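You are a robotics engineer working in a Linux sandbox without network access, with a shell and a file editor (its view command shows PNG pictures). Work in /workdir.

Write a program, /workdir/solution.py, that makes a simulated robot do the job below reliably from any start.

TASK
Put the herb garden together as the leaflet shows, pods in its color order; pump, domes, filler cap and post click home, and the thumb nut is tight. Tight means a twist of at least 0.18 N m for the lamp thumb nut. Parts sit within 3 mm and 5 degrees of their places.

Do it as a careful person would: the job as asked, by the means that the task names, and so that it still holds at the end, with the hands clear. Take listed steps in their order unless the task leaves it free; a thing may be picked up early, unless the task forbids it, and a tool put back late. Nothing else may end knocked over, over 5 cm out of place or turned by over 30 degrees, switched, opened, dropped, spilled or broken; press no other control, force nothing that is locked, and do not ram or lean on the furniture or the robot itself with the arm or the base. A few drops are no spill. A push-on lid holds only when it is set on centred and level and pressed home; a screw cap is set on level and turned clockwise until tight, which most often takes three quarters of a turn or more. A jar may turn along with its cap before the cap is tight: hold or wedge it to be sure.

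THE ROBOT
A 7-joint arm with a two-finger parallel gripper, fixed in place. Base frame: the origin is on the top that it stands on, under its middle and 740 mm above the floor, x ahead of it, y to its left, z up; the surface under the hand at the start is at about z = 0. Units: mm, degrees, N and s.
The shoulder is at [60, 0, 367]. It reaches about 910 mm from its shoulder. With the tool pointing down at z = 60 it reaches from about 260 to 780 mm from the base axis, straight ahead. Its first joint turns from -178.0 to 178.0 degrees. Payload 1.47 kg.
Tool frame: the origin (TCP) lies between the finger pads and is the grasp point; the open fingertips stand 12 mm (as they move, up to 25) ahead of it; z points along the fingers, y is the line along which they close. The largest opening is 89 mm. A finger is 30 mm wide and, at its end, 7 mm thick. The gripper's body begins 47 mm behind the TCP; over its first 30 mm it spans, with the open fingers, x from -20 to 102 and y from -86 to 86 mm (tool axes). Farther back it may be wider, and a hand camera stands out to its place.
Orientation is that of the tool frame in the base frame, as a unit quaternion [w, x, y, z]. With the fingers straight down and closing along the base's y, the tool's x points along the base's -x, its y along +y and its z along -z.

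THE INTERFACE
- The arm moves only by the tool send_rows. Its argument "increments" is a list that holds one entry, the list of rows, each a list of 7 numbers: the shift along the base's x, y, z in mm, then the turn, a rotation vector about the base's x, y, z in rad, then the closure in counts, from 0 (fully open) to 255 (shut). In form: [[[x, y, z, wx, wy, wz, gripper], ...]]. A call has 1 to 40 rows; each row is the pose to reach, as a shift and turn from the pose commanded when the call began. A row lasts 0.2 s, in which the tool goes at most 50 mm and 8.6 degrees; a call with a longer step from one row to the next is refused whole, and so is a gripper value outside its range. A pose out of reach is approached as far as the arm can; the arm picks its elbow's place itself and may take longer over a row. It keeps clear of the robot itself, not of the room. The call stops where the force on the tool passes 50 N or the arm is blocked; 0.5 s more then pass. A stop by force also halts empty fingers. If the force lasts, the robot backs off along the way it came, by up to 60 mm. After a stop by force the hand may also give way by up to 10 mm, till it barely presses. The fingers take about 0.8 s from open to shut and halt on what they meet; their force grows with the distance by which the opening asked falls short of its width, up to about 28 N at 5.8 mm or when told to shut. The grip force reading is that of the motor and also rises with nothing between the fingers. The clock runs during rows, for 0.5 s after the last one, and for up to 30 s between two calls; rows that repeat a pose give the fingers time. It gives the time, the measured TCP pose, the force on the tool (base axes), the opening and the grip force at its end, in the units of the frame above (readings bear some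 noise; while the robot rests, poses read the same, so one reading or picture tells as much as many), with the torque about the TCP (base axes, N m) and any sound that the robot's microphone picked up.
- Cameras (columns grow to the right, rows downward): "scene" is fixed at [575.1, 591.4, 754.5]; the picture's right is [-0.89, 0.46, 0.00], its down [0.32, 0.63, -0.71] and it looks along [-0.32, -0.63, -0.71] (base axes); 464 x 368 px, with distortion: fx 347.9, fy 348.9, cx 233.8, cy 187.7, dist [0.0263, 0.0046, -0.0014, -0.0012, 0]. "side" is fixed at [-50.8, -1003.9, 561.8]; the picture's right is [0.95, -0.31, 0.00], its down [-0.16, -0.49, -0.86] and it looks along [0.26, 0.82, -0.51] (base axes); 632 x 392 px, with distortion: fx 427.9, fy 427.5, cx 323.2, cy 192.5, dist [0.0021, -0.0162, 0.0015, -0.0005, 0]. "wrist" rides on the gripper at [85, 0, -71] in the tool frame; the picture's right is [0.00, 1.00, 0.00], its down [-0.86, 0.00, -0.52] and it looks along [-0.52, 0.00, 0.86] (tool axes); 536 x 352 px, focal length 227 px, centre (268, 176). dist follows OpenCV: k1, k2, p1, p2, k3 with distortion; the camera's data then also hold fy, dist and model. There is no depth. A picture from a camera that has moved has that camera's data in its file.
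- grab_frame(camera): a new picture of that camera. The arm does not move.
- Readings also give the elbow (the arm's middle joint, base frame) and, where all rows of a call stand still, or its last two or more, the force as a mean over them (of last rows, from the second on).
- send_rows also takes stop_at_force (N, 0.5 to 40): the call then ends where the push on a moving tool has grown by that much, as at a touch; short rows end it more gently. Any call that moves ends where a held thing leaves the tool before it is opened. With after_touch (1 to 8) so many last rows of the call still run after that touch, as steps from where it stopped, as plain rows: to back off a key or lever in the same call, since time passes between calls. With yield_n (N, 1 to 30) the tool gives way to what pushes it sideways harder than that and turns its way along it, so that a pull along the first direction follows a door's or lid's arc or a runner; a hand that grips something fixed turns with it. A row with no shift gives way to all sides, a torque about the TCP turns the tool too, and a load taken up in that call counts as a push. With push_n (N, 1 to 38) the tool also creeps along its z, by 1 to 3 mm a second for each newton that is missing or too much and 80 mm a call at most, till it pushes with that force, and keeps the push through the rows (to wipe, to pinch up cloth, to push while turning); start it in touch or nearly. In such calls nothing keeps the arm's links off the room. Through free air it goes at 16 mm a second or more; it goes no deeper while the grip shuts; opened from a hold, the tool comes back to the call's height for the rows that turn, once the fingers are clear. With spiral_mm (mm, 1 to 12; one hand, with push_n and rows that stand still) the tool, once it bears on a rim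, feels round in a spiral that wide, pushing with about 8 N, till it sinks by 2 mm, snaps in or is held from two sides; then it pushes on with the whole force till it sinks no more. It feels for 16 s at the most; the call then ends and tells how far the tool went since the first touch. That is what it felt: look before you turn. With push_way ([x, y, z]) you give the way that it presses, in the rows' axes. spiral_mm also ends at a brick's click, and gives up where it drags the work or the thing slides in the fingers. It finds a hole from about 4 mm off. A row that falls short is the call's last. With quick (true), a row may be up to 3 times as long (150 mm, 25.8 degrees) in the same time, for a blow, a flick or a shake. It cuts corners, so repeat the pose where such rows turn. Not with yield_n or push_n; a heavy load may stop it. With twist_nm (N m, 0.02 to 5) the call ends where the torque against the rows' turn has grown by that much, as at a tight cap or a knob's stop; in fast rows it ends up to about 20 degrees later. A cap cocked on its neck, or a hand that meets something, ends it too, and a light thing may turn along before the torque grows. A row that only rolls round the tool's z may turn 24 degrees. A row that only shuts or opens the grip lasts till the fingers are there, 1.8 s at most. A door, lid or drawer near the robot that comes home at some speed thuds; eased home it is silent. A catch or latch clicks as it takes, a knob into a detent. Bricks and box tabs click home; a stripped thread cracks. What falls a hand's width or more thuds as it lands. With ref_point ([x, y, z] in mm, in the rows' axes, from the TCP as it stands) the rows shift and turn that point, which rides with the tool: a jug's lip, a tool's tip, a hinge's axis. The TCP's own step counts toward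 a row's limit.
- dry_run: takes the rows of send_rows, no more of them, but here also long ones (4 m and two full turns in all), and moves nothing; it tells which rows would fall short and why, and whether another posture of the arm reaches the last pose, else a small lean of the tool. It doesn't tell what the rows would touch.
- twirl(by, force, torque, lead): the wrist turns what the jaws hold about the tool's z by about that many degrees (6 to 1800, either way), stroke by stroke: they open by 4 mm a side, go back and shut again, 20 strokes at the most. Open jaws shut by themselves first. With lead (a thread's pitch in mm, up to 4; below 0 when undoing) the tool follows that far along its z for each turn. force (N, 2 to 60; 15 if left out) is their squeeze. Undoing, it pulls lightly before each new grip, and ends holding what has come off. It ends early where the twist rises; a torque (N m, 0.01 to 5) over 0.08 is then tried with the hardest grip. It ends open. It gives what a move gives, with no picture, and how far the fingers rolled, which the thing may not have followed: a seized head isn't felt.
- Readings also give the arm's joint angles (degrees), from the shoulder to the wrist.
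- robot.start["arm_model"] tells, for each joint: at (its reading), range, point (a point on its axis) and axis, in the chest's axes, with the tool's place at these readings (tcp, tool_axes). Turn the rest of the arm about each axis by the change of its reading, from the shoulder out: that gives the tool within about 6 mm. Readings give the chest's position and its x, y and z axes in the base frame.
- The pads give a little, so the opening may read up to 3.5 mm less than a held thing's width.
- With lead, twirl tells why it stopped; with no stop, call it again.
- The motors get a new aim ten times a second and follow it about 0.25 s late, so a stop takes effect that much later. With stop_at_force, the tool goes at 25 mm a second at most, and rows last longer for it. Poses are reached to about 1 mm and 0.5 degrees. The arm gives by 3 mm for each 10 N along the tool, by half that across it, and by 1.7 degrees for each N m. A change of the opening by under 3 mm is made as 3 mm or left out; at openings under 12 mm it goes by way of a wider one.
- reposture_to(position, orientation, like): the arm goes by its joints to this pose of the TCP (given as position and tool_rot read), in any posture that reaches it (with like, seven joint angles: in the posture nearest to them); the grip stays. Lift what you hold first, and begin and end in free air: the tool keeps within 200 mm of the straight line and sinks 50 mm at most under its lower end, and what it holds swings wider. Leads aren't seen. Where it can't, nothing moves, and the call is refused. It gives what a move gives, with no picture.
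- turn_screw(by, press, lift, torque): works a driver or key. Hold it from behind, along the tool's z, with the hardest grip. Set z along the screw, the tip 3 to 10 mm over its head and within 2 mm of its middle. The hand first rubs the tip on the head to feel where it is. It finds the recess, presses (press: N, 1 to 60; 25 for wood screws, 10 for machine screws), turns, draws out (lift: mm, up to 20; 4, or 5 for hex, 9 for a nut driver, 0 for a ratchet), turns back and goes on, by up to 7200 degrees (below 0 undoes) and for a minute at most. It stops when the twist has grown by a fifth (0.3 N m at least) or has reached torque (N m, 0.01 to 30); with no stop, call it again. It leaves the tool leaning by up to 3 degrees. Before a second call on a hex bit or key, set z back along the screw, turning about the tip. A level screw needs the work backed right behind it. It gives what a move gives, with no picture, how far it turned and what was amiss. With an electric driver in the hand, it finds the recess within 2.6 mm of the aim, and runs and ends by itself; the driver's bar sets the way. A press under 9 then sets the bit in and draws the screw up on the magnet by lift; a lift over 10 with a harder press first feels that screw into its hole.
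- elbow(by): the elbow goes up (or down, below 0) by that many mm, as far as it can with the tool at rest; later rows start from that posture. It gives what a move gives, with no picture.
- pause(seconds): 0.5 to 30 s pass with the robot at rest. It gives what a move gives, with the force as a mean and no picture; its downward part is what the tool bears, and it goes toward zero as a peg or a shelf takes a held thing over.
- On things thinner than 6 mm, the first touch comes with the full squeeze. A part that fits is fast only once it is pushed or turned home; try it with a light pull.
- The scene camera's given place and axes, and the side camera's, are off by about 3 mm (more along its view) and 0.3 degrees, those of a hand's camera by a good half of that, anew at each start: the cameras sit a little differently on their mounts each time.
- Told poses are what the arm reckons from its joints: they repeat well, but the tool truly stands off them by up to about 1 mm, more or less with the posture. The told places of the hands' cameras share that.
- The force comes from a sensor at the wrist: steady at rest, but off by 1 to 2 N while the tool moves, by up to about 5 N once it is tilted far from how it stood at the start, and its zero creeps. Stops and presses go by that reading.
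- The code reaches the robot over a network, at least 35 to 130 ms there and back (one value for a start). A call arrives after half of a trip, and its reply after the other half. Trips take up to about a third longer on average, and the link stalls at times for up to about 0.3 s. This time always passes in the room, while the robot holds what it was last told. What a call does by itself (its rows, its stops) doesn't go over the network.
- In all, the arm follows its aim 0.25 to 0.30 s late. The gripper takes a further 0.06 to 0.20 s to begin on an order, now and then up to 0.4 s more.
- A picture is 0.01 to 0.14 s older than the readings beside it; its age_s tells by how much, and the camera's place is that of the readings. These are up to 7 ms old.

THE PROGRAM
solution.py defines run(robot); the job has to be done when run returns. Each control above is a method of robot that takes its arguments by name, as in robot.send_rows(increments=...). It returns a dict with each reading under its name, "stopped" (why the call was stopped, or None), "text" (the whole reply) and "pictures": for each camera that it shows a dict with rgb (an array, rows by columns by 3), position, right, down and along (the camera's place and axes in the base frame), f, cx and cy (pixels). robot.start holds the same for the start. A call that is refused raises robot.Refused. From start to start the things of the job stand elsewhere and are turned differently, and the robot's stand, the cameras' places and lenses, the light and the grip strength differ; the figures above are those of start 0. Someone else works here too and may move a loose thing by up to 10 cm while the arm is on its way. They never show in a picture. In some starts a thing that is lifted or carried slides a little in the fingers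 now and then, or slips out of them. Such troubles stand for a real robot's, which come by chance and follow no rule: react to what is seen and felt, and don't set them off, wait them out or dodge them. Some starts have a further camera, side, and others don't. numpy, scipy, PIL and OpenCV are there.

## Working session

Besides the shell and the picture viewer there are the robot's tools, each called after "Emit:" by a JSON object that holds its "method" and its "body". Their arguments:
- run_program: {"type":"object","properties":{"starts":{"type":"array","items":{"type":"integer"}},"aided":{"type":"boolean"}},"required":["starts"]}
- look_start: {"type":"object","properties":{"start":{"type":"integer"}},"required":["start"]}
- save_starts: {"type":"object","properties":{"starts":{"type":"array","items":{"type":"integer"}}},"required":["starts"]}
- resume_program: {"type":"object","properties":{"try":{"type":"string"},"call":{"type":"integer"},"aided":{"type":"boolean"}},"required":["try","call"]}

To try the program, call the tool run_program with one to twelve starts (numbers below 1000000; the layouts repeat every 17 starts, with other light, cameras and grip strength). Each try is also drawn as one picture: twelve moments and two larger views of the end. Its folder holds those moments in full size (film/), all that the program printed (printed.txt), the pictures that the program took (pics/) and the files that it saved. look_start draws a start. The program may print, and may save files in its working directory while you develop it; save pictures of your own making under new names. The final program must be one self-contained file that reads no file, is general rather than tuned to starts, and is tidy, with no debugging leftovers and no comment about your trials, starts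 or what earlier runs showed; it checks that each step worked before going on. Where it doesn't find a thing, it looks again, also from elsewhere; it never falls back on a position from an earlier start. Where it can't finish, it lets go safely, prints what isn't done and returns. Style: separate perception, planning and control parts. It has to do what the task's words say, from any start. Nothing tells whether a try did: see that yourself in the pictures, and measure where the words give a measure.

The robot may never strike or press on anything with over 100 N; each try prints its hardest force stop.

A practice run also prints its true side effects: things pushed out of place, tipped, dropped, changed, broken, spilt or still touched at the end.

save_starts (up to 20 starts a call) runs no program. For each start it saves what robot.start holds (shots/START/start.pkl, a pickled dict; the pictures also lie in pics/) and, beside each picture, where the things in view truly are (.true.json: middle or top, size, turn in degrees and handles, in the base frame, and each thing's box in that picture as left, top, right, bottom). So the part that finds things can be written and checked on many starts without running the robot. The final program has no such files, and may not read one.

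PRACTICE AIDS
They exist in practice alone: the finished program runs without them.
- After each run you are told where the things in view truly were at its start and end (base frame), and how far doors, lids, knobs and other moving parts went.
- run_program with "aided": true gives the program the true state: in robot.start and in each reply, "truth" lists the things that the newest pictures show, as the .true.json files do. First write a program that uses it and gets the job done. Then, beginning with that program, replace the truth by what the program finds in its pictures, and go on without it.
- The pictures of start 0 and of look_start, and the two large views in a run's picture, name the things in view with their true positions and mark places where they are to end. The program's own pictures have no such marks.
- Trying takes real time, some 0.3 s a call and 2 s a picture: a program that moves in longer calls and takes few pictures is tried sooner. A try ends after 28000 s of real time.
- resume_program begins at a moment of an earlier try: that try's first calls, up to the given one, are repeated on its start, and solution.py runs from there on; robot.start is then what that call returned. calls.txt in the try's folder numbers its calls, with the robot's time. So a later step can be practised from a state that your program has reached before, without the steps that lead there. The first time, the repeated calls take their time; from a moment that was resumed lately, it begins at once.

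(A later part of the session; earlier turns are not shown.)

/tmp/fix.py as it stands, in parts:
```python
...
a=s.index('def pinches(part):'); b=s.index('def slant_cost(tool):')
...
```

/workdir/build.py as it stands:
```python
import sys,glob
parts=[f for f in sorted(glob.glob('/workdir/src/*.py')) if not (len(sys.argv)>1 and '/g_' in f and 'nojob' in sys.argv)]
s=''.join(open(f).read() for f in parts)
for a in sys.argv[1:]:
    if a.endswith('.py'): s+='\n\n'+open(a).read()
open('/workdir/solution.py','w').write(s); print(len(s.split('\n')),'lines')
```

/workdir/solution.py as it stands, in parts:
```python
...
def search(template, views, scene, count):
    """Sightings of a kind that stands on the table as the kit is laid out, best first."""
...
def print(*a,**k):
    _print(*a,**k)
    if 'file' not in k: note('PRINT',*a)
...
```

```bash
cd /workdir && cat src/f_ctrl.py src/e_step.py
```

```text
# =============================================================================
# 4. Control
# =============================================================================

class Trouble(Exception):
    """A step went otherwise than planned; the job looks again and tries anew."""


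class Dropped(Trouble):
    """The part has left the fingers."""


def counts_for(opening):
    """The gripper's closure for an opening."""
    return float(np.interp(opening, (0, 19.6, 36.4, 88.8), (255, 200, 150, 0)))


def stiffness_at(tool):
    """About how hard (N for each mm) the arm presses down; it is much stiffer near its base."""
    return float(np.clip(3.3 * (420 / np.linalg.norm(tool[:2, 3] - SHOULDER[:2])) ** 2, 2.5, 25))


class Arm:
    """The robot's calls, with the readings of the last one."""

    def __init__(self, robot):
        self.robot, self.mount = robot, Mount()
        self.closure = 0.0
        self.held_width = None      # the opening at which a part is held
        self.sounds = []
        self._read(robot.start)

    def _read(self, reply):
        w, x, y, z = reply["tool_rot"]
        self.tool = pose(reply["position"], Rotation.from_quat([x, y, z, w]).as_matrix())
        self.joints = np.array(reply["joint angles"])
        self.opening = reply["gripper_width"]
        self.force, self.stopped = np.array(reply["force"]), reply.get("stopped")
        if reply.get("heard"):
            self.sounds.append(str(reply["heard"]))
        if self.held_width is not None and self.opening < self.held_width - 2:
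            self.held_width = None
            raise Dropped("the part has left the fingers")

    def _call(self, name, **arguments):
        try:
            reply = getattr(self.robot, name)(**arguments)
        except self.robot.Refused as refusal:
            raise Trouble(f"the robot refused a move ({refusal})") from None
        self._read(reply)

    @property
    def clicked(self):
        return any("snap" in sound or "click" in sound for sound in self.sounds)

    def above(self, tool):
        return self.tool[2, 3] - tool[2, 3]

    def picture(self):
        return self.robot.grab_frame(camera="wrist")["pictures"]["wrist"], self.tool, self.opening

    def look(self):
        return View(*self.picture(), self.mount)

    def _rows(self, tools, **options):
        back = self.tool[:3, :3].T
        rows = [[*(tool[:3, 3] - self.tool[:3, 3]), *rotvec(tool[:3, :3] @ back), self.closure] for tool in tools]
        self._call("send_rows", increments=[np.array(rows).tolist()], **options)

    def follow(self, tools, **options):
        """Runs through poses, in as many calls as it takes; tells whether the last one was reached."""
        tools, misses = list(tools), 0
        while tools:
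            tools[:1] = between(self.tool, tools[0], 48, 8.4)
            turns = np.array([np.linalg.norm(rotvec(tool[:3, :3] @ self.tool[:3, :3].T)) for tool in tools[:40]])
            count = int(np.argmax(np.r_[turns > 2.6, True]))
            self._rows(tools[:count], **options)
            missed = not close(self.tool, tools[count - 1], 6)
            misses += missed
            if self.stopped or misses > 1 or not close(self.tool, tools[count - 1], 20):
                return False
            del tools[:count - missed]
        return True

    def glide(self, goal, step=20.0):
        """Goes straight to a pose, a step in each row."""
        if not self.follow(between(self.tool, goal, step)):
            raise Trouble(f"a straight move fell short ({self.stopped})")

    def settle(self, goal):
        """Takes out what is left between the tool and a pose nearby."""
        for _ in range(2):
            if not close(self.tool, goal, 0.35):
                self.glide(goal, 10)

    def feel(self, goal, force, step=4.0):
        """Goes straight to a pose, but stops at a touch; tells whether it got there. A stop counts as a touch
        once it has come twice at one place."""
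        step = min(step, max(16 / stiffness_at(goal), 1.0))
        for _ in range(4):
            before = self.tool
            if self.follow(between(self.tool, goal, step), stop_at_force=force):
                return True
            if close(self.tool, goal, 1) or close(self.tool, before, 1.5) or "blocked" in str(self.stopped):
                break
            step = min(step, 2.0) if close(self.tool, goal, 30) else step
        return close(self.tool, goal, 1)

    def shift(self, by, step=8.0):
        """Moves by an offset, whatever the tool is bearing on."""
        self._rows(between(self.tool, shifted(self.tool, by), step))

    def lean_on(self, force, **options):
        """Keeps a light push straight down for a moment."""
        self._rows([self.tool] * 8, push_n=force, push_way=[0, 0, -1], **options)

    def feel_round(self, unladen):
        """Feels round in a spiral for the hole that the held part has just missed."""
        self.lean_on(9, spiral_mm=5)
        bearing = self.force[2] - unladen[2]
        if bearing > 3:
            self.shift((bearing - 1.5) / stiffness_at(self.tool) * UP)

    def bear_down(self, force, depth, unladen):
        """Presses straight down in small steps, giving way sideways, until it has reached a force or a depth or
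        something clicks; then it takes the push off again."""
        start, asked = self.tool[:3, 3], np.zeros(3)
        for _ in range(24):
            push, moved = self.force - unladen, self.tool[:3, 3] - start
            if self.clicked or push[2] > force - 1.5 or moved[2] < -depth:
                break
            step = np.r_[0.1 * push[:2] - 0.5 * moved[:2], -min(7, force - push[2]) / stiffness_at(self.tool)]
            self.shift(step)
            asked += step
            if self.stopped:
                return
        if asked.any():
            self.shift(self.tool[:3, 3] - start - asked)

    def swing(self, joints):
        """Goes straight by the joints to a posture; where that is refused, rows trace the tool's way."""
        goal = forward(joints)[3]
        x, y, z, w = Rotation.from_matrix(goal[:3, :3]).as_quat().tolist()
        try:
            self._read(self.robot.reposture_to(position=goal[:3, 3].tolist(), orientation=[w, x, y, z],
                                               like=joints.tolist()))
        except self.robot.Refused:
            tools = [self.tool, *(forward(angles)[3] for angles in joint_line(self.joints, joints))]
            self.follow([tool for a, b in zip(tools, tools[1:]) for tool in between(a, b, 40, 8)])
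        if self.stopped or not close(self.tool, goal, 8):
            raise Trouble(f"the arm fell short of its way ({self.stopped})")

    def set_jaws(self, opening):
        self.held_width = None
        closure = 0.0 if opening >= FULL_OPENING else counts_for(opening)
        if closure != self.closure:
            self.closure = closure
            self._rows([self.tool])

    def grasp(self, grip, opening):
        """Shuts the jaws toward an opening, and makes sure that they have met what the grip is meant for."""
        self.set_jaws(opening)
        if not grip.least - 4.5 < self.opening < grip.width + 3.5:
            raise Trouble(f"the jaws shut to {self.opening:.0f} mm instead of {grip.width:.0f} mm")
        self.held_width = self.opening

    def twirl(self, degrees, torque, lead):
        """Turns what is between the jaws along its thread; tells whether the twist has risen to the torque."""
        self.held_width = None
        self._call("twirl", by=degrees, torque=torque, lead=lead)
        self.closure = counts_for(self.opening)
        return "twist" in str(self.stopped)


# ---- The leaflet's steps ----------------------------------------------------

EASY = 3.0      # a transfer that strains more than this is compared with one by way of a new grip

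CLICKING = (PUMP, DOME, CAP, POST)

# The opening with which the fingertips are set on a part's top, and the height of that top.
CROWNS = {PUMP: (14, 30.0), DOME: (0, 38.0), CAP: (0, 24.0), POST: (0, 203.0), NUT: (0, 22.0)}


class Step:
    """The fitting of one part.

    base, place  the step whose part this one sits on, and its seat there
    entry        how far above its seat the part meets what takes it
    rim          a part that stops higher than this above its seat bears on a rim
    part         the part, once it has been let go at its seat
    proud        how far the part stands above its seat if it sits badly, else None
    fast         whether the part has clicked or been turned tight
    """

    def __init__(self, name, kind, base=None, place=(0, 0, 0), entry=0.0, rim=0.0, hover=None):
        self.name, self.kind, self.base, self.place = name, kind, base, place
        self.entry, self.rim, self.hover = entry, rim, hover or entry + 21
        self.part, self.proud, self.fast, self.done = None, None, False, False

    @property
    def bases(self):
        return [self.base, *self.base.bases] if self.base else []

    @property
    def target(self):
        touching = [step.part for step in self.bases] if self.base.base else []
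        return Target(self.base.part.pose @ pose(self.place), touching, self.hover, is_seat=True)


def leaflet_steps(tank, order):
    """The fittings in the leaflet's order, for the pods' colours from left to right."""
    start = Step("tank", TANK)
    start.part = tank
    pump = Step("pump", PUMP, start, (0, -5, 11), 7, 3.5, hover=95)
    deck = Step("deck", DECK, start, (0, 0, 79.5), 9, 1.5)
    baskets = [Step(f"basket {n + 1}", BASKET, deck, (x, POD_ROW, -29), 42, 33) for n, x in enumerate(POD_PLACES)]
    pods = [Step(f"{colour} pod", PODS[colour], basket, (0, 0, 3.5), 53.5, 44) for colour, basket in zip(order, baskets)]
    domes = [Step(f"dome {n + 1}", DOME, basket, (0, 0, 44.5), 23, 4.5) for n, basket in enumerate(baskets)]
    gauge = Step("gauge", GAUGE, deck, (-108, FRONT_ROW, -47.5), 60.5, 45)
    cap = Step("filler cap", CAP, deck, (108, FRONT_ROW, 4.1), 9, 4, hover=45)
    post = Step("post", POST, start, (0, SOCKET, 51.3), 34.7, 25)
    lamp = Step("lamp", LAMP, post, (0, 0, 168), 35, 15)
    nut = Step("thumb nut", NUT, lamp, (0, 0, 24), 11.5, 9)
    return [pump, deck, *baskets, *pods, *domes, gauge, cap, post, lamp, nut]


def footprint(kind, frame, step):
    """Mask of the cells of a grid, centred on the origin, that a kind covers at a pose."""
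    reach = int(kind.radius / step) + 2
    cells = np.round(carry(frame, kind.skin)[:, :2] / step + reach).astype(np.int32)
    return cv2.fillConvexPoly(np.zeros((2 * reach + 1, 2 * reach + 1), np.uint8), cv2.convexHull(cells), 1)


def free_spots(scene, part, rest, count=4):
    """Targets on the table, in easy reach and with room round them, at which a part can be set down at a rest."""
    kind, stands, step = part.kind, rest[2, 2] > 0.9, 15.0
    if kind is GAUGE and stands:
        return []       # it cannot stand on its tip
    line = np.arange(-780, 781, step)
    places = np.stack(np.meshgrid(SHOULDER[0] + line, line, [0.0]), axis=-1).reshape(-1, 3)
    inside, room = scene.on_table(places, 35), np.zeros(len(places), np.float32)
    room[inside] = np.min([thing.distance(places[inside] + height * UP)
                           for thing in scene.without(part).blinds for height in (15, 70, 140)], axis=0)
    centred = shifted(rest, -carry(rest, kind.middle) * (1, 1, 0))
    yaws = np.arange(0, (kind.period or 1) if stands else 360, 15 if kind is DECK else 45)
    frames = [upright(0, 0, 0, yaw_of(part.pose) + yaw) @ centred for yaw in yaws]
    rooms = np.array([cv2.erode(room.reshape(len(line), -1), footprint(kind, frame, step)).ravel() for frame in frames])
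    ranges = np.linalg.norm(places[:, :2] - SHOULDER[:2], axis=1)
    costs = 3 * squeeze(rooms - 14, 90) + ((ranges - 430) / 220) ** 2 + ~scene.on_table(places, kind.radius + 60)
    costs += np.where(ranges < 680, np.linalg.norm(places[:, :2] - part.middle[:2], axis=1) / 900, np.inf)
    targets = []
    for _ in range(count):
        best = costs.min(axis=0).argmin()
        targets += [Target(shifted(frame, places[best]), [scene.top], LIFT, is_seat=False)
                    for frame, cost in zip(frames, costs[:, best]) if np.isfinite(cost)]
        costs[:, np.linalg.norm(places - places[best], axis=1) < 90] = np.inf
    return targets


def side_rests(kind):
    return [rest for rest in kind.rests if abs(rest[2, 2]) < 0.5]


def to_seat(scene, part, step, bound):
    """The best transfer of a part straight to its seat."""
    tilts = (0,) if part.kind is NUT else STEEP_TILTS if part.kind in IN_HOLDER and not part.stands else TILTS
    return plan_transfer(scene, part, grips_of(part.kind, tilts), [step.target], bound)


def to_stand(scene, part, step, bound):
    """The best transfer of a part to a spot where it stands, and from which it goes to its seat with more ease."""
    spots = [spot for spot in free_spots(scene, part, np.eye(4))[:8]
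             if to_seat(scene.without(part), Thing(part.kind, spot.pose), step, bound - 1.2)]
    return plan_transfer(scene, part, grips_of(part.kind, TILTS if part.stands else ALL_TILTS, True), spots, bound)


def to_side(scene, part, step, bound):
    """The best transfer of a part to a spot where it lies on its side and from which it can be taken on."""
    def leads_on(spot):
        return any(plan(scene.without(part), Thing(part.kind, spot.pose), step, 9) for plan in (to_seat, to_stand))

    for rest in side_rests(part.kind):
        for spot in free_spots(scene, part, rest, 2):
            transfer = plan_transfer(scene, part, grips_of(part.kind, ALL_TILTS, True), [spot], bound)
            if transfer and leads_on(spot):
                return transfer
    return None


def to_open(scene, part, step, bound):
    """The best transfer of a part, as it lies, into the open in the middle of the arm's reach."""
    spots = [spot for spot in free_spots(scene, part, part.kind.rests[part.rest], 2) if apart(spot.pose, part.pose) > 60]
    return (plan_transfer(scene, part, grips_of(part.kind, ALL_TILTS, True), spots, bound)
            or plan_transfer(scene, part, pinches(part) if part.kind.topples else [], spots, bound))


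def plan_step(scene, step, parts):
    """The first transfer on the easiest way of bringing one of some parts to a step's seat; None if there is none."""
    parts, best = sorted(parts, key=lambda part: abs(np.linalg.norm(part.middle - SHOULDER) - 550)), None
    if not parts or not any(plan_put(scene.without(parts[0]), step.kind, grip, step.target)
                            for grip in grips_of(step.kind, TILTS)):
        return None
    for plan, good_enough in ((to_seat, 0), (to_stand, EASY), (to_side, np.inf), (to_open, np.inf)):
        for part in parts if best is None or best.strain > good_enough else ():
            best = plan(scene, part, step, best.strain - 0.15 if best else np.inf) or best
    return best


def plan_aside(scene, part, grip, origin):
    """A target at which a held part can be got rid of: in the holder, on a free spot, or at the pose it was taken
    from. None if there is none."""
    targets = [spot for rest in (np.eye(4), *side_rests(part.kind)) for spot in free_spots(scene, part, rest, 8)]
    targets.append(Target(origin, [scene.top], LIFT, is_seat=False))
    for holder in scene.all_of(HOLDER) if part.kind is GAUGE else ():
        targets.insert(0, Target(holder.pose @ IN_HOLDER[GAUGE], [holder], LIFT, is_seat=False))
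    return next((target for bound in (2.4, np.inf) for target in targets
                 if plan_put(scene, part.kind, grip, target, bound)), None)


def plan_touch(scene, step):
    """The stop at which the fingertips lie on the top of a part in its seat; None if there is none."""
    opening, height = CROWNS[step.kind]
    scene = scene.without(step.part)
    best, bound = None, np.inf
    for tilt, heading in itertools.product(TILTS, (0, 90) if step.kind.period == 180 else (0,)):
        frame = tool_pose((0, 0, height), heading, tilt) @ pose((-14 * np.sign(tilt), 0, -fingertip(opening)))
        drawback = 0.3 * (tilt != 0) + (tilt / 30) ** 2
        for stop in stops_at(scene, step.target.pose, step.kind, frame, (opening,), (), bound - drawback, 22)[:3]:
            stop.way_in = stop.way_out = way_out(stop.tool, 55, Hand(opening), scene.things)
            if stop.way_in and stop.add_strain_of_ways(scene.things) and stop.strain + drawback < bound:
                best, bound = stop, stop.strain + drawback - 0.1
                break
    return best
```

Emit:
{"method": "run_program", "body": {"starts": [200,201,202,203,204,205,206,207], "aided": false}}

```text
start 200: the program ran to its end; ended at 1287 s after 759 calls; force stops 0; side effects: none; picture: runs/042_start200/film.png
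truly, at the start (base frame, mm): herb garden tank middle [135.0, -247.0, 44.0], turned -170.0 degrees; planting deck middle [327.0, 87.0, 18.0], turned -1.0 degrees; grow basket middle [195.0, -501.0, 29.0], turned 179.0 degrees; basil seed pod middle [43.0, -398.0, 32.0], turned -16.0 degrees; grow basket middle [561.0, -459.0, 29.0], turned 172.0 degrees; chive seed pod middle [280.0, -711.0, 32.0], turned -174.0 degrees; grow basket middle [163.0, -588.0, 29.0], turned -120.0 degrees; dill seed pod middle [490.0, -538.0, 32.0], turned -12.0 degrees; grow basket middle [248.0, -651.0, 29.0], turned -84.0 degrees; thyme seed pod middle [53.0, -702.0, 32.0], turned -180.0 degrees; water gauge middle [413.0, -509.0, 57.0], turned -83.0 degrees; grow lamp middle [399.0, -239.0, 12.0], turned -92.0 degrees; water pump middle [177.0, -413.0, 20.0], turned 65.0 degrees; grow dome middle [391.0, -57.0, 19.0], turned -103.0 degrees; grow dome middle [236.0, 287.0, 19.0], turned 34.0 degrees; grow dome middle [340.0, 228.0, 19.0], turned 159.0 degrees
truly, at the end (base frame, mm): herb garden tank middle [135.0, -246.0, 44.0], turned -170.0 degrees; planting deck middle [131.0, -230.0, 97.0], turned -170.0 degrees; grow basket middle [241.0, -233.0, 79.0], turned -142.0 degrees; basil seed pod middle [241.0, -233.0, 86.0], turned 160.0 degrees; grow basket middle [29.0, -270.0, 79.0], turned 85.0 degrees; chive seed pod middle [171.0, -246.0, 86.0], turned 76.0 degrees; grow basket middle [171.0, -246.0, 79.0], turned 160.0 degrees; dill seed pod middle [101.0, -259.0, 86.0], turned -18.0 degrees; grow basket middle [101.0, -259.0, 79.0], turned -59.0 degrees; thyme seed pod middle [28.0, -270.0, 86.0], turned -54.0 degrees; water gauge middle [231.0, -177.0, 81.0], turned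 -62.0 degrees; grow lamp middle [141.0, -278.0, 232.0], turned -170.0 degrees; water pump middle [131.0, -226.0, 31.0], turned 10.0 degrees; grow dome middle [29.0, -270.0, 114.0], turned 24.0 degrees; grow dome middle [101.0, -259.0, 114.0], turned -16.0 degrees; grow dome middle [171.0, -246.0, 114.0], turned 109.0 degrees
The herb garden is put together.

start 201: the program ran to its end; ended at 1265 s after 738 calls; force stops 0; side effects: none; picture: runs/042_start201/film.png
truly, at the start (base frame, mm): herb garden tank middle [270.0, -245.0, 44.0], turned -91.0 degrees; planting deck middle [297.0, 16.0, 18.0], turned -3.0 degrees; grow basket middle [-9.0, -439.0, 29.0], turned 30.0 degrees; basil seed pod middle [451.0, -674.0, 32.0], turned 33.0 degrees; grow basket middle [78.0, -673.0, 29.0], turned 58.0 degrees; chive seed pod middle [74.0, -545.0, 32.0], turned -90.0 degrees; grow basket middle [575.0, -603.0, 29.0], turned -24.0 degrees; dill seed pod middle [498.0, -562.0, 32.0], turned -50.0 degrees; grow basket middle [231.0, -727.0, 29.0], turned 40.0 degrees; thyme seed pod middle [394.0, -690.0, 32.0], turned 54.0 degrees; water gauge middle [398.0, -568.0, 57.0], turned -88.0 degrees; grow lamp middle [427.0, -308.0, 12.0], turned -92.0 degrees; water pump middle [124.0, -383.0, 20.0], turned -108.0 degrees; grow dome middle [188.0, 149.0, 19.0], turned -92.0 degrees; grow dome middle [270.0, 187.0, 19.0], turned 9.0 degrees; grow dome middle [366.0, 147.0, 19.0], turned 99.0 degrees
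truly, at the end (base frame, mm): herb garden tank middle [270.0, -245.0, 44.0], turned -91.0 degrees; planting deck middle [254.0, -245.0, 97.0], turned -92.0 degrees; grow basket middle [279.0, -137.0, 79.0], turned 73.0 degrees; basil seed pod middle [280.0, -137.0, 86.0], turned -118.0 degrees; grow basket middle [277.0, -210.0, 79.0], turned -161.0 degrees; chive seed pod middle [276.0, -210.0, 86.0], turned -91.0 degrees; grow basket middle [274.0, -354.0, 79.0], turned 98.0 degrees; dill seed pod middle [276.0, -282.0, 86.0], turned 174.0 degrees; grow basket middle [275.0, -282.0, 79.0], turned 173.0 degrees; thyme seed pod middle [274.0, -353.0, 86.0], turned 162.0 degrees; water gauge middle [222.0, -136.0, 81.0], turned 61.0 degrees; grow lamp middle [301.0, -245.0, 232.0], turned -92.0 degrees; water pump middle [249.0, -244.0, 31.0], turned 88.0 degrees; grow dome middle [274.0, -354.0, 114.0], turned 163.0 degrees; grow dome middle [275.0, -282.0, 114.0], turned -111.0 degrees; grow dome middle [277.0, -210.0, 114.0], turned -23.0 degrees
basket 2: the jaws shut to 0 mm instead of 40 mm
The herb garden is put together.

start 202: the program ran to its end; ended at 1217 s after 679 calls; force stops 0; side effects: none; picture: runs/042_start202/film.png
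truly, at the start (base frame, mm): herb garden tank middle [275.0, -200.0, 44.0], turned -89.0 degrees; planting deck middle [291.0, 66.0, 18.0], turned -3.0 degrees; grow basket middle [-16.0, -477.0, 29.0], turned -136.0 degrees; basil seed pod middle [369.0, -744.0, 32.0], turned 90.0 degrees; grow basket middle [535.0, -590.0, 29.0], turned -140.0 degrees; chive seed pod middle [277.0, -723.0, 32.0], turned 170.0 degrees; grow basket middle [-30.0, -285.0, 29.0], turned -12.0 degrees; dill seed pod middle [449.0, -603.0, 32.0], turned -163.0 degrees; grow basket middle [109.0, -550.0, 29.0], turned -139.0 degrees; thyme seed pod middle [237.0, -458.0, 32.0], turned -127.0 degrees; water gauge middle [408.0, -518.0, 57.0], turned -82.0 degrees; grow lamp middle [444.0, -196.0, 12.0], turned -88.0 degrees; water pump middle [183.0, -526.0, 20.0], turned 82.0 degrees; grow dome middle [337.0, 289.0, 19.0], turned -38.0 degrees; grow dome middle [357.0, 203.0, 19.0], turned -155.0 degrees; grow dome middle [425.0, 317.0, 19.0], turned 81.0 degrees
truly, at the end (base frame, mm): herb garden tank middle [275.0, -200.0, 44.0], turned -89.0 degrees; planting deck middle [260.0, -201.0, 97.0], turned -89.0 degrees; grow basket middle [280.0, -92.0, 79.0], turned -74.0 degrees; basil seed pod middle [281.0, -93.0, 86.0], turned 16.0 degrees; grow basket middle [285.0, -309.0, 79.0], turned -18.0 degrees; chive seed pod middle [282.0, -165.0, 86.0], turned 97.0 degrees; grow basket middle [283.0, -237.0, 79.0], turned 3.0 degrees; dill seed pod middle [284.0, -237.0, 86.0], turned 3.0 degrees; grow basket middle [282.0, -165.0, 79.0], turned -51.0 degrees; thyme seed pod middle [285.0, -310.0, 86.0], turned -112.0 degrees; water gauge middle [223.0, -93.0, 81.0], turned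 19.0 degrees; grow lamp middle [307.0, -199.0, 232.0], turned -89.0 degrees; water pump middle [254.0, -200.0, 31.0], turned -89.0 degrees; grow dome middle [280.0, -92.0, 114.0], turned -94.0 degrees; grow dome middle [283.0, -237.0, 114.0], turned 72.0 degrees; grow dome middle [282.0, -165.0, 114.0], turned -158.0 degrees
basket 2: the part is not where it was
The herb garden is put together.

start 203: the program ran to its end; ended at 1374 s after 769 calls; force stops 0; side effects: none; picture: runs/042_start203/film.png
truly, at the start (base frame, mm): herb garden tank middle [280.0, -97.0, 44.0], turned -93.0 degrees; planting deck middle [237.0, 165.0, 18.0], turned -2.0 degrees; grow basket middle [123.0, -164.0, 29.0], turned 65.0 degrees; basil seed pod middle [474.0, -420.0, 32.0], turned 49.0 degrees; grow basket middle [200.0, -455.0, 29.0], turned -43.0 degrees; chive seed pod middle [447.0, -478.0, 32.0], turned -72.0 degrees; grow basket middle [146.0, -258.0, 29.0], turned -8.0 degrees; dill seed pod middle [424.0, -606.0, 32.0], turned -90.0 degrees; grow basket middle [265.0, -632.0, 29.0], turned 120.0 degrees; thyme seed pod middle [134.0, -539.0, 32.0], turned 25.0 degrees; water gauge middle [397.0, -397.0, 57.0], turned -95.0 degrees; grow lamp middle [438.0, -96.0, 12.0], turned -91.0 degrees; water pump middle [224.0, -368.0, 20.0], turned -143.0 degrees; grow dome middle [374.0, 354.0, 19.0], turned -126.0 degrees; grow dome middle [177.0, 330.0, 19.0], turned -114.0 degrees; grow dome middle [233.0, 405.0, 19.0], turned 93.0 degrees
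truly, at the end (base frame, mm): herb garden tank middle [278.0, -97.0, 44.0], turned -93.0 degrees; planting deck middle [261.0, -95.0, 97.0], turned -93.0 degrees; grow basket middle [277.0, -204.0, 79.0], turned 92.0 degrees; basil seed pod middle [290.0, 12.0, 86.0], turned 75.0 degrees; grow basket middle [290.0, 12.0, 79.0], turned 13.0 degrees; chive seed pod middle [287.0, -60.0, 86.0], turned -61.0 degrees; grow basket middle [286.0, -61.0, 79.0], turned 93.0 degrees; dill seed pod middle [282.0, -133.0, 86.0], turned 72.0 degrees; grow basket middle [281.0, -133.0, 79.0], turned 42.0 degrees; thyme seed pod middle [276.0, -203.0, 86.0], turned -127.0 degrees; water gauge middle [234.0, 15.0, 81.0], turned -54.0 degrees; grow lamp middle [309.0, -98.0, 232.0], turned -95.0 degrees; water pump middle [257.0, -96.0, 31.0], turned -93.0 degrees; grow dome middle [286.0, -61.0, 114.0], turned 142.0 degrees; grow dome middle [281.0, -133.0, 114.0], turned 122.0 degrees; grow dome middle [290.0, 12.0, 114.0], turned 28.0 degrees
deck: the deck does not go into the tank
The herb garden is put together.

start 204: the program ran to its end; ended at 1473 s after 720 calls; force stops 0; side effects: none; picture: runs/042_start204/film.png
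truly, at the start (base frame, mm): herb garden tank middle [250.0, -92.0, 44.0], turned -84.0 degrees; planting deck middle [315.0, 165.0, 18.0], turned 0.0 degrees; grow basket middle [-5.0, -373.0, 29.0], turned -31.0 degrees; basil seed pod middle [396.0, -467.0, 32.0], turned 131.0 degrees; grow basket middle [165.0, -299.0, 29.0], turned -177.0 degrees; chive seed pod middle [558.0, -347.0, 32.0], turned -111.0 degrees; grow basket middle [130.0, -492.0, 29.0], turned -76.0 degrees; dill seed pod middle [62.0, -473.0, 32.0], turned 69.0 degrees; grow basket middle [222.0, -417.0, 29.0], turned 53.0 degrees; thyme seed pod middle [137.0, -604.0, 32.0], turned 112.0 degrees; water gauge middle [397.0, -383.0, 57.0], turned -94.0 degrees; grow lamp middle [438.0, -95.0, 12.0], turned -95.0 degrees; water pump middle [101.0, -229.0, 20.0], turned -152.0 degrees; grow dome middle [203.0, 290.0, 19.0], turned -69.0 degrees; grow dome middle [314.0, 334.0, 19.0], turned -168.0 degrees; grow dome middle [435.0, 313.0, 19.0], turned 102.0 degrees
truly, at the end (base frame, mm): herb garden tank middle [262.0, -90.0, 44.0], turned -85.0 degrees; planting deck middle [246.0, -91.0, 97.0], turned -85.0 degrees; grow basket middle [266.0, -54.0, 79.0], turned 62.0 degrees; basil seed pod middle [261.0, 18.0, 86.0], turned 180.0 degrees; grow basket middle [278.0, -197.0, 79.0], turned 166.0 degrees; chive seed pod middle [266.0, -53.0, 86.0], turned -48.0 degrees; grow basket middle [272.0, -125.0, 79.0], turned -27.0 degrees; dill seed pod middle [272.0, -125.0, 86.0], turned 119.0 degrees; grow basket middle [260.0, 19.0, 79.0], turned 116.0 degrees; thyme seed pod middle [277.0, -196.0, 86.0], turned 96.0 degrees; water gauge middle [203.0, 14.0, 81.0], turned 16.0 degrees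; grow lamp middle [293.0, -87.0, 232.0], turned -87.0 degrees; water pump middle [241.0, -92.0, 31.0], turned -85.0 degrees; grow dome middle [272.0, -125.0, 114.0], turned -172.0 degrees; grow dome middle [260.0, 19.0, 114.0], turned 136.0 degrees; grow dome middle [266.0, -54.0, 114.0], turned 16.0 degrees
The herb garden is put together.

start 205: the program ran to its end; ended at 1223 s after 704 calls; force stops 0; side effects: none; picture: runs/042_start205/film.png
truly, at the start (base frame, mm): herb garden tank middle [413.0, -7.0, 44.0], turned -44.0 degrees; planting deck middle [256.0, 214.0, 18.0], turned 50.0 degrees; grow basket middle [494.0, -366.0, 29.0], turned -99.0 degrees; basil seed pod middle [853.0, -187.0, 32.0], turned 165.0 degrees; grow basket middle [282.0, -138.0, 29.0], turned -11.0 degrees; chive seed pod middle [422.0, -195.0, 32.0], turned 116.0 degrees; grow basket middle [605.0, -245.0, 29.0], turned -54.0 degrees; dill seed pod middle [805.0, -253.0, 32.0], turned -149.0 degrees; grow basket middle [750.0, -435.0, 29.0], turned 48.0 degrees; thyme seed pod middle [779.0, 4.0, 32.0], turned -132.0 degrees; water gauge middle [721.0, -157.0, 57.0], turned -50.0 degrees; grow lamp middle [535.0, 97.0, 12.0], turned -45.0 degrees; water pump middle [641.0, -388.0, 20.0], turned 134.0 degrees; grow dome middle [103.0, 401.0, 19.0], turned 59.0 degrees; grow dome middle [93.0, 258.0, 19.0], turned 173.0 degrees; grow dome middle [153.0, 320.0, 19.0], turned -41.0 degrees
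truly, at the end (base frame, mm): herb garden tank middle [413.0, -7.0, 44.0], turned -44.0 degrees; planting deck middle [402.0, -19.0, 97.0], turned -44.0 degrees; grow basket middle [340.0, 72.0, 79.0], turned -39.0 degrees; basil seed pod middle [341.0, 71.0, 86.0], turned -144.0 degrees; grow basket middle [443.0, -29.0, 79.0], turned -145.0 degrees; chive seed pod middle [392.0, 21.0, 86.0], turned -4.0 degrees; grow basket middle [392.0, 22.0, 79.0], turned 161.0 degrees; dill seed pod middle [443.0, -28.0, 86.0], turned 123.0 degrees; grow basket middle [496.0, -79.0, 79.0], turned -26.0 degrees; thyme seed pod middle [497.0, -79.0, 86.0], turned 170.0 degrees; water gauge middle [299.0, 32.0, 81.0], turned 69.0 degrees; grow lamp middle [433.0, 17.0, 232.0], turned -47.0 degrees; water pump middle [398.0, -22.0, 31.0], turned 136.0 degrees; grow dome middle [340.0, 72.0, 114.0], turned -31.0 degrees; grow dome middle [496.0, -79.0, 114.0], turned 33.0 degrees; grow dome middle [443.0, -29.0, 114.0], turned 171.0 degrees
pump: the part has left the fingers
lamp: the part is not where it was
The herb garden is put together.

start 206: the program ran to its end; ended at 1268 s after 699 calls; force stops 0; side effects: none; picture: runs/042_start206/film.png
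truly, at the start (base frame, mm): herb garden tank middle [281.0, -306.0, 44.0], turned -82.0 degrees; planting deck middle [311.0, -39.0, 18.0], turned -7.0 degrees; grow basket middle [202.0, -528.0, 29.0], turned -91.0 degrees; basil seed pod middle [181.0, -681.0, 32.0], turned 87.0 degrees; grow basket middle [-2.0, -498.0, 29.0], turned -29.0 degrees; chive seed pod middle [103.0, -359.0, 32.0], turned 18.0 degrees; grow basket middle [113.0, -608.0, 29.0], turned 131.0 degrees; dill seed pod middle [444.0, -656.0, 32.0], turned 105.0 degrees; grow basket middle [215.0, -608.0, 29.0], turned 4.0 degrees; thyme seed pod middle [500.0, -628.0, 32.0], turned -170.0 degrees; water gauge middle [425.0, -583.0, 57.0], turned -97.0 degrees; grow lamp middle [446.0, -310.0, 12.0], turned -90.0 degrees; water pump middle [254.0, -782.0, 20.0], turned 100.0 degrees; grow dome middle [346.0, 228.0, 19.0], turned 1.0 degrees; grow dome middle [222.0, 102.0, 19.0], turned -114.0 degrees; grow dome middle [349.0, 119.0, 19.0], turned -117.0 degrees
truly, at the end (base frame, mm): herb garden tank middle [279.0, -307.0, 44.0], turned -83.0 degrees; planting deck middle [263.0, -309.0, 97.0], turned -83.0 degrees; grow basket middle [280.0, -272.0, 79.0], turned -8.0 degrees; basil seed pod middle [273.0, -200.0, 86.0], turned -59.0 degrees; grow basket middle [272.0, -200.0, 79.0], turned 98.0 degrees; chive seed pod middle [282.0, -272.0, 86.0], turned 82.0 degrees; grow basket middle [289.0, -341.0, 79.0], turned -6.0 degrees; dill seed pod middle [288.0, -341.0, 86.0], turned -152.0 degrees; grow basket middle [298.0, -414.0, 79.0], turned 67.0 degrees; thyme seed pod middle [299.0, -414.0, 86.0], turned -178.0 degrees; water gauge middle [216.0, -206.0, 81.0], turned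 -28.0 degrees; grow lamp middle [311.0, -303.0, 232.0], turned -83.0 degrees; water pump middle [259.0, -309.0, 31.0], turned -83.0 degrees; grow dome middle [280.0, -272.0, 114.0], turned -68.0 degrees; grow dome middle [298.0, -414.0, 114.0], turned 112.0 degrees; grow dome middle [289.0, -341.0, 114.0], turned 131.0 degrees
The herb garden is put together.

start 207: the program ran to its end; ended at 1276 s after 684 calls; force stops 0; side effects: none; picture: runs/042_start207/film.png
truly, at the start (base frame, mm): herb garden tank middle [332.0, 56.0, 44.0], turned -37.0 degrees; planting deck middle [188.0, 275.0, 18.0], turned 45.0 degrees; grow basket middle [581.0, -232.0, 29.0], turned 34.0 degrees; basil seed pod middle [698.0, -325.0, 32.0], turned -178.0 degrees; grow basket middle [696.0, 4.0, 29.0], turned 169.0 degrees; chive seed pod middle [402.0, -298.0, 32.0], turned 78.0 degrees; grow basket middle [261.0, -330.0, 29.0], turned 53.0 degrees; dill seed pod middle [467.0, -267.0, 32.0], turned 151.0 degrees; grow basket middle [753.0, -158.0, 29.0], turned 14.0 degrees; thyme seed pod middle [801.0, -13.0, 32.0], turned 168.0 degrees; water gauge middle [644.0, -64.0, 57.0], turned -42.0 degrees; grow lamp middle [464.0, 167.0, 12.0], turned -45.0 degrees; water pump middle [552.0, -450.0, 20.0], turned -135.0 degrees; grow dome middle [-20.0, 339.0, 19.0], turned 173.0 degrees; grow dome middle [115.0, 505.0, 19.0], turned 85.0 degrees; grow dome middle [65.0, 378.0, 19.0], turned 180.0 degrees
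truly, at the end (base frame, mm): herb garden tank middle [332.0, 55.0, 44.0], turned -37.0 degrees; planting deck middle [322.0, 42.0, 97.0], turned -37.0 degrees; grow basket middle [308.0, 81.0, 79.0], turned 87.0 degrees; basil seed pod middle [250.0, 125.0, 86.0], turned 25.0 degrees; grow basket middle [365.0, 38.0, 79.0], turned 41.0 degrees; chive seed pod middle [308.0, 81.0, 86.0], turned 101.0 degrees; grow basket middle [249.0, 124.0, 79.0], turned 142.0 degrees; dill seed pod middle [366.0, 38.0, 86.0], turned 23.0 degrees; grow basket middle [422.0, -6.0, 79.0], turned 173.0 degrees; thyme seed pod middle [422.0, -6.0, 86.0], turned 56.0 degrees; water gauge middle [215.0, 79.0, 81.0], turned 38.0 degrees; grow lamp middle [351.0, 81.0, 232.0], turned -38.0 degrees; water pump middle [319.0, 39.0, 31.0], turned -37.0 degrees; grow dome middle [308.0, 81.0, 114.0], turned 106.0 degrees; grow dome middle [365.0, 38.0, 114.0], turned -102.0 degrees; grow dome middle [249.0, 124.0, 114.0], turned 142.0 degrees
basket 1: the jaws shut to 0 mm instead of 40 mm
The herb garden is put together.
```

```bash
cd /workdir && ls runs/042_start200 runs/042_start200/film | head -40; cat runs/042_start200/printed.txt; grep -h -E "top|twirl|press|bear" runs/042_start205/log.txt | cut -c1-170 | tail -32
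```

```text
runs/042_start200:
calls.txt
film
film.png
log.txt
pics
printed.txt
scene.pkl
solution.py
trace.pkl

runs/042_start200/film:
00_0s.png
01_71s.png
02_99s.png
03_178s.png
04_224s.png
05_318s.png
06_395s.png
07_556s.png
08_685s.png
09_940s.png
10_1100s.png
11_1287s.png
The herb garden is put together.
[  81  190]    reply None stopped in row 5: the held thing left the tool; the commanded pose is now the measured one w 0.0 
[ 153  264]   bear 22.0 k5.1 moved [-0.3  0.4 -1.5] [[-2,1,4],[-2,1,6],[-3,1,12],[-3,0,14],[-4,1,17],[-4,0,19],[-5,0,21],[-1,1,1]]
[ 580  786]   bear 8.0 k6.9 moved [0.1 0.1 0. ] [[-1,0,4],[-1,0,6],[0,0,6],[-1,0,6],[-2,0,9],[0,0,2]]
[ 583  790]  press dome 1
[ 600  828]   bear 40.0 k6.9 moved [-0.3 -1.  -1.4] [[-1,0,5],[-2,0,7],[-1,0,8],[-2,0,11],[-3,-2,14],[-3,-1,16],[-3,-1,18],[-3,0,20],[-4,-3,21],[0,0,1]]
[ 601  830]   top 0.6 True
[ 637  892]   bear 8.0 k5.2 moved [0.5 0.6 0.1] [[-1,1,3],[-3,1,6],[-1,1,6],[-2,1,8],[-1,1,2]]
[ 640  896]  press dome 2
[ 655  931]   bear 40.0 k5.2 moved [ 0.   0.3 -1.4] [[-1,0,4],[-3,0,9],[-3,1,10],[-2,1,12],[-3,0,17],[-3,1,18],[-4,1,20],[-1,1,4]]
[ 657  933]   top 0.5 True
[ 712 1063]   bear 8.0 k3.9 moved [ 0.   0.  -0.1] [[4,3,6],[2,3,9],[5,4,4]]
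[ 715 1069]  press dome 3
[ 730 1101]   bear 40.0 k3.9 moved [ 0.5 -0.1 -1. ] [[-1,1,4],[-1,0,6],[-3,0,11],[-4,0,15],[-4,1,19],[-3,2,20],[-3,1,22],[0,1,2]]
[ 731 1103]   top 0.8 True
[ 774 1164]   bear 8.0 k2.9 moved [ 0.7 -0.1  0.1] [[0,0,4],[-2,1,9],[0,0,2]]
[ 778 1168]  press dome 4
[ 791 1197]   bear 40.0 k3.0 moved [ 0.1 -0.6 -1.3] [[-1,0,4],[-3,0,11],[-3,1,14],[-4,2,18],[-5,1,23],[-6,1,26],[0,1,3]]
[ 792 1199]   top 0.6 True
[ 874 1320]   bear 22.0 k3.4 moved [0.5 0.1 0.1] [[-2,1,6],[-3,2,10],[-2,2,13],[-4,2,18],[-4,3,19],[-5,2,21],[-1,0,2]]
[ 877 1324]  press filler cap
[ 891 1352]   bear 40.0 k3.4 moved [-0.2  0.1 -1.4] [[-1,1,5],[-3,2,9],[-4,1,13],[-4,2,18],[-7,3,22],[0,1,3]]
[ 892 1354]   top -0.1 True
[ 932 1427]   bear 22.0 k3.6 moved [-1.2  0.5 -1.6] [[0,1,3],[-1,0,7],[-2,1,11],[-2,1,15],[-2,1,18],[-6,1,19],[2,2,1]]
[1099 1688]   twirl z276.3 F[-0.  0.  1.] w44.5  [ -4. -10.  10. 137.   1.  53.  79.] 720.0 [-0.03, -0.07, -0.01]
[1149 1793]   twirl z272.7 F[-0.  0.  1.] w44.5  [ -4. -10.  10. 137.   1.  52.  80.] 720.0 [-0.04, -0.01, 0.0]
[1209 1923]   twirl z270.1 F[-0.  0.  1.] w44.0  wrist rose to the [  1.  -9.   5. 137.   0.  52.  21.] 670.0 [-0.05, -0.05, 0.0]
[1223 1941]   top 0.3 True
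```

View /workdir/runs/042_start205/film.png

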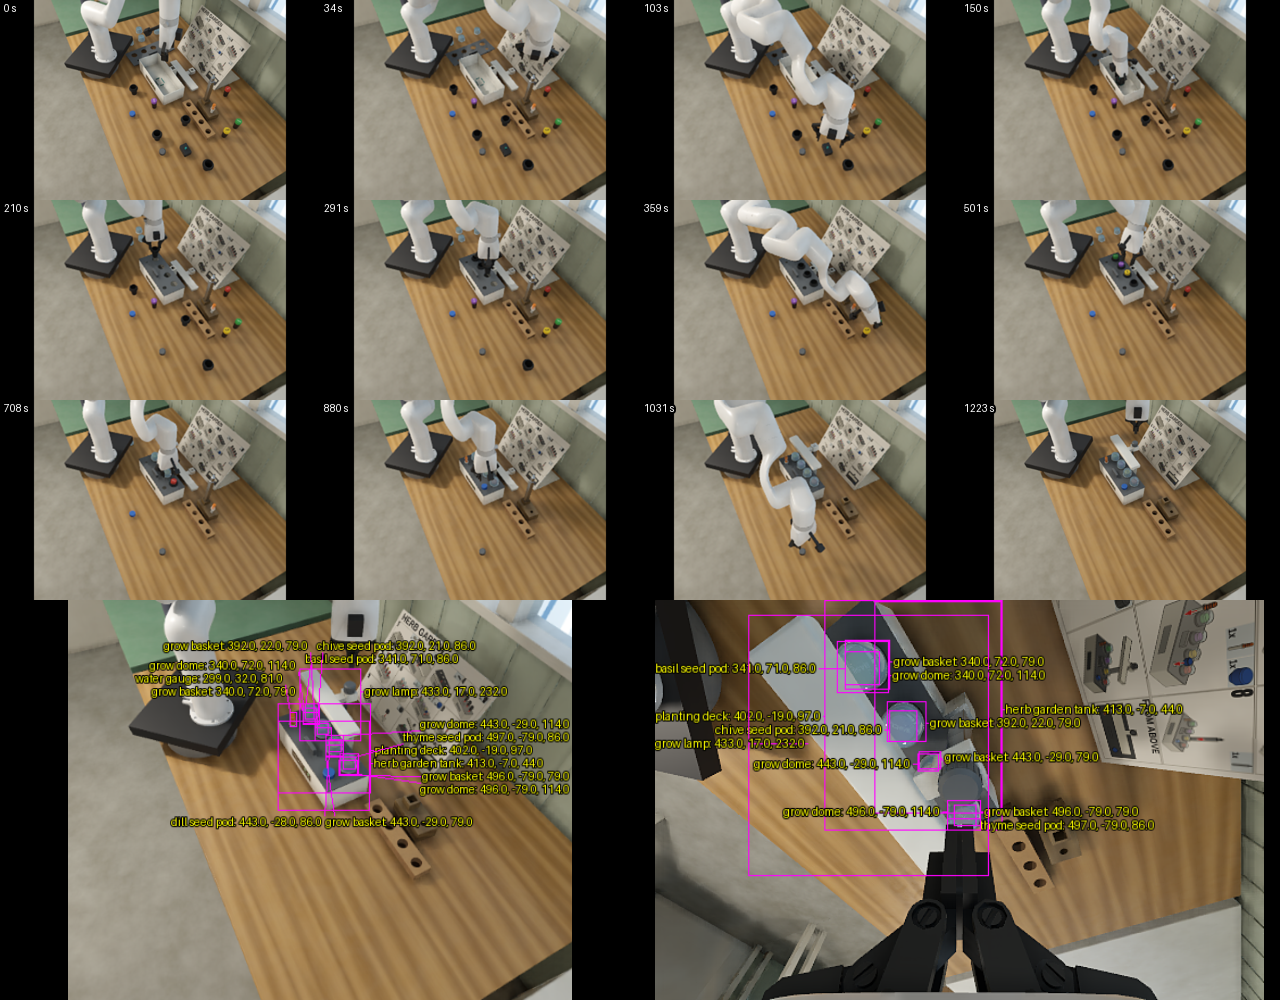

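```bash
cd /workdir && cp -r src backup/src_042 && python3 build.py && cat > lint.py <<'E'
import ast,re,collections,tokenize,io
s=open('/workdir/solution.py').read(); t=ast.parse(s)
toks=collections.Counter(x.string for x in tokenize.generate_tokens(io.StringIO(s).readline) if x.type==tokenize.NAME)
fs=' '.join(re.findall(r'\{([^{}]*)\}',s))
for n in ast.walk(t):
    names=[]
    if isinstance(n,(ast.FunctionDef,ast.ClassDef)): names=[n.name]
    elif isinstance(n,ast.Name) and isinstance(n.ctx,ast.Store): names=[n.id]
    elif isinstance(n,ast.Attribute) and isinstance(n.ctx,ast.Store): names=[n.attr]
    elif isinstance(n,ast.alias): names=[n.name.split('.')[-1] if not n.asname else n.asname]
    for x in names:
        if toks[x]<2 and x not in fs and not x.startswith('__') and x!='_': print('unused',x,getattr(n,'lineno',''))
for f in ast.walk(t):
    if isinstance(f,ast.FunctionDef):
        loads={n.id for n in ast.walk(f) if isinstance(n,ast.Name) and isinstance(n.ctx,ast.Load)}
        st={n.id for n in ast.walk(f) if isinstance(n,ast.Name) and isinstance(n.ctx,ast.Store)}|{a.arg for a in f.args.args}
        u=st-loads-{'_','self'}
        if u: print('unused local',f.name,u)
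# attributes stored but never loaded
ld={n.attr for n in ast.walk(t) if isinstance(n,ast.Attribute) and isinstance(n.ctx,ast.Load)}
print('attrs never read',{n.attr for n in ast.walk(t) if isinstance(n,ast.Attribute) and isinstance(n.ctx,ast.Store)}-ld)
print('long',[(i+1,len(l)) for i,l in enumerate(s.split('\n')) if len(l)>120])
print('no doc',[f.name for f in ast.walk(t) if isinstance(f,(ast.FunctionDef,ast.ClassDef)) and not ast.get_docstring(f) and f.end_lineno-f.lineno>8])
print([l for l in s.split('\n') if re.search(r'truth|start \d|run \d|trial|debug|TODO|open\(|pickle',l)])
E
python3 lint.py
```

```text
2877 lines
unused run 2865
unused local to_open {'step'}
attrs never read {'spread'}
long [(460, 123), (475, 122), (481, 124), (791, 122), (818, 123), (949, 123), (1004, 122), (1029, 123), (1224, 123), (1310, 122), (1812, 121), (1862, 124), (1863, 125), (2074, 121), (2149, 121), (2586, 122)]
no doc ['tank_shape', 'run', '__init__', '__init__', '__init__', '__init__', '__init__', '__init__', '_read']
['def to_open(scene, part, step, bound):']
```

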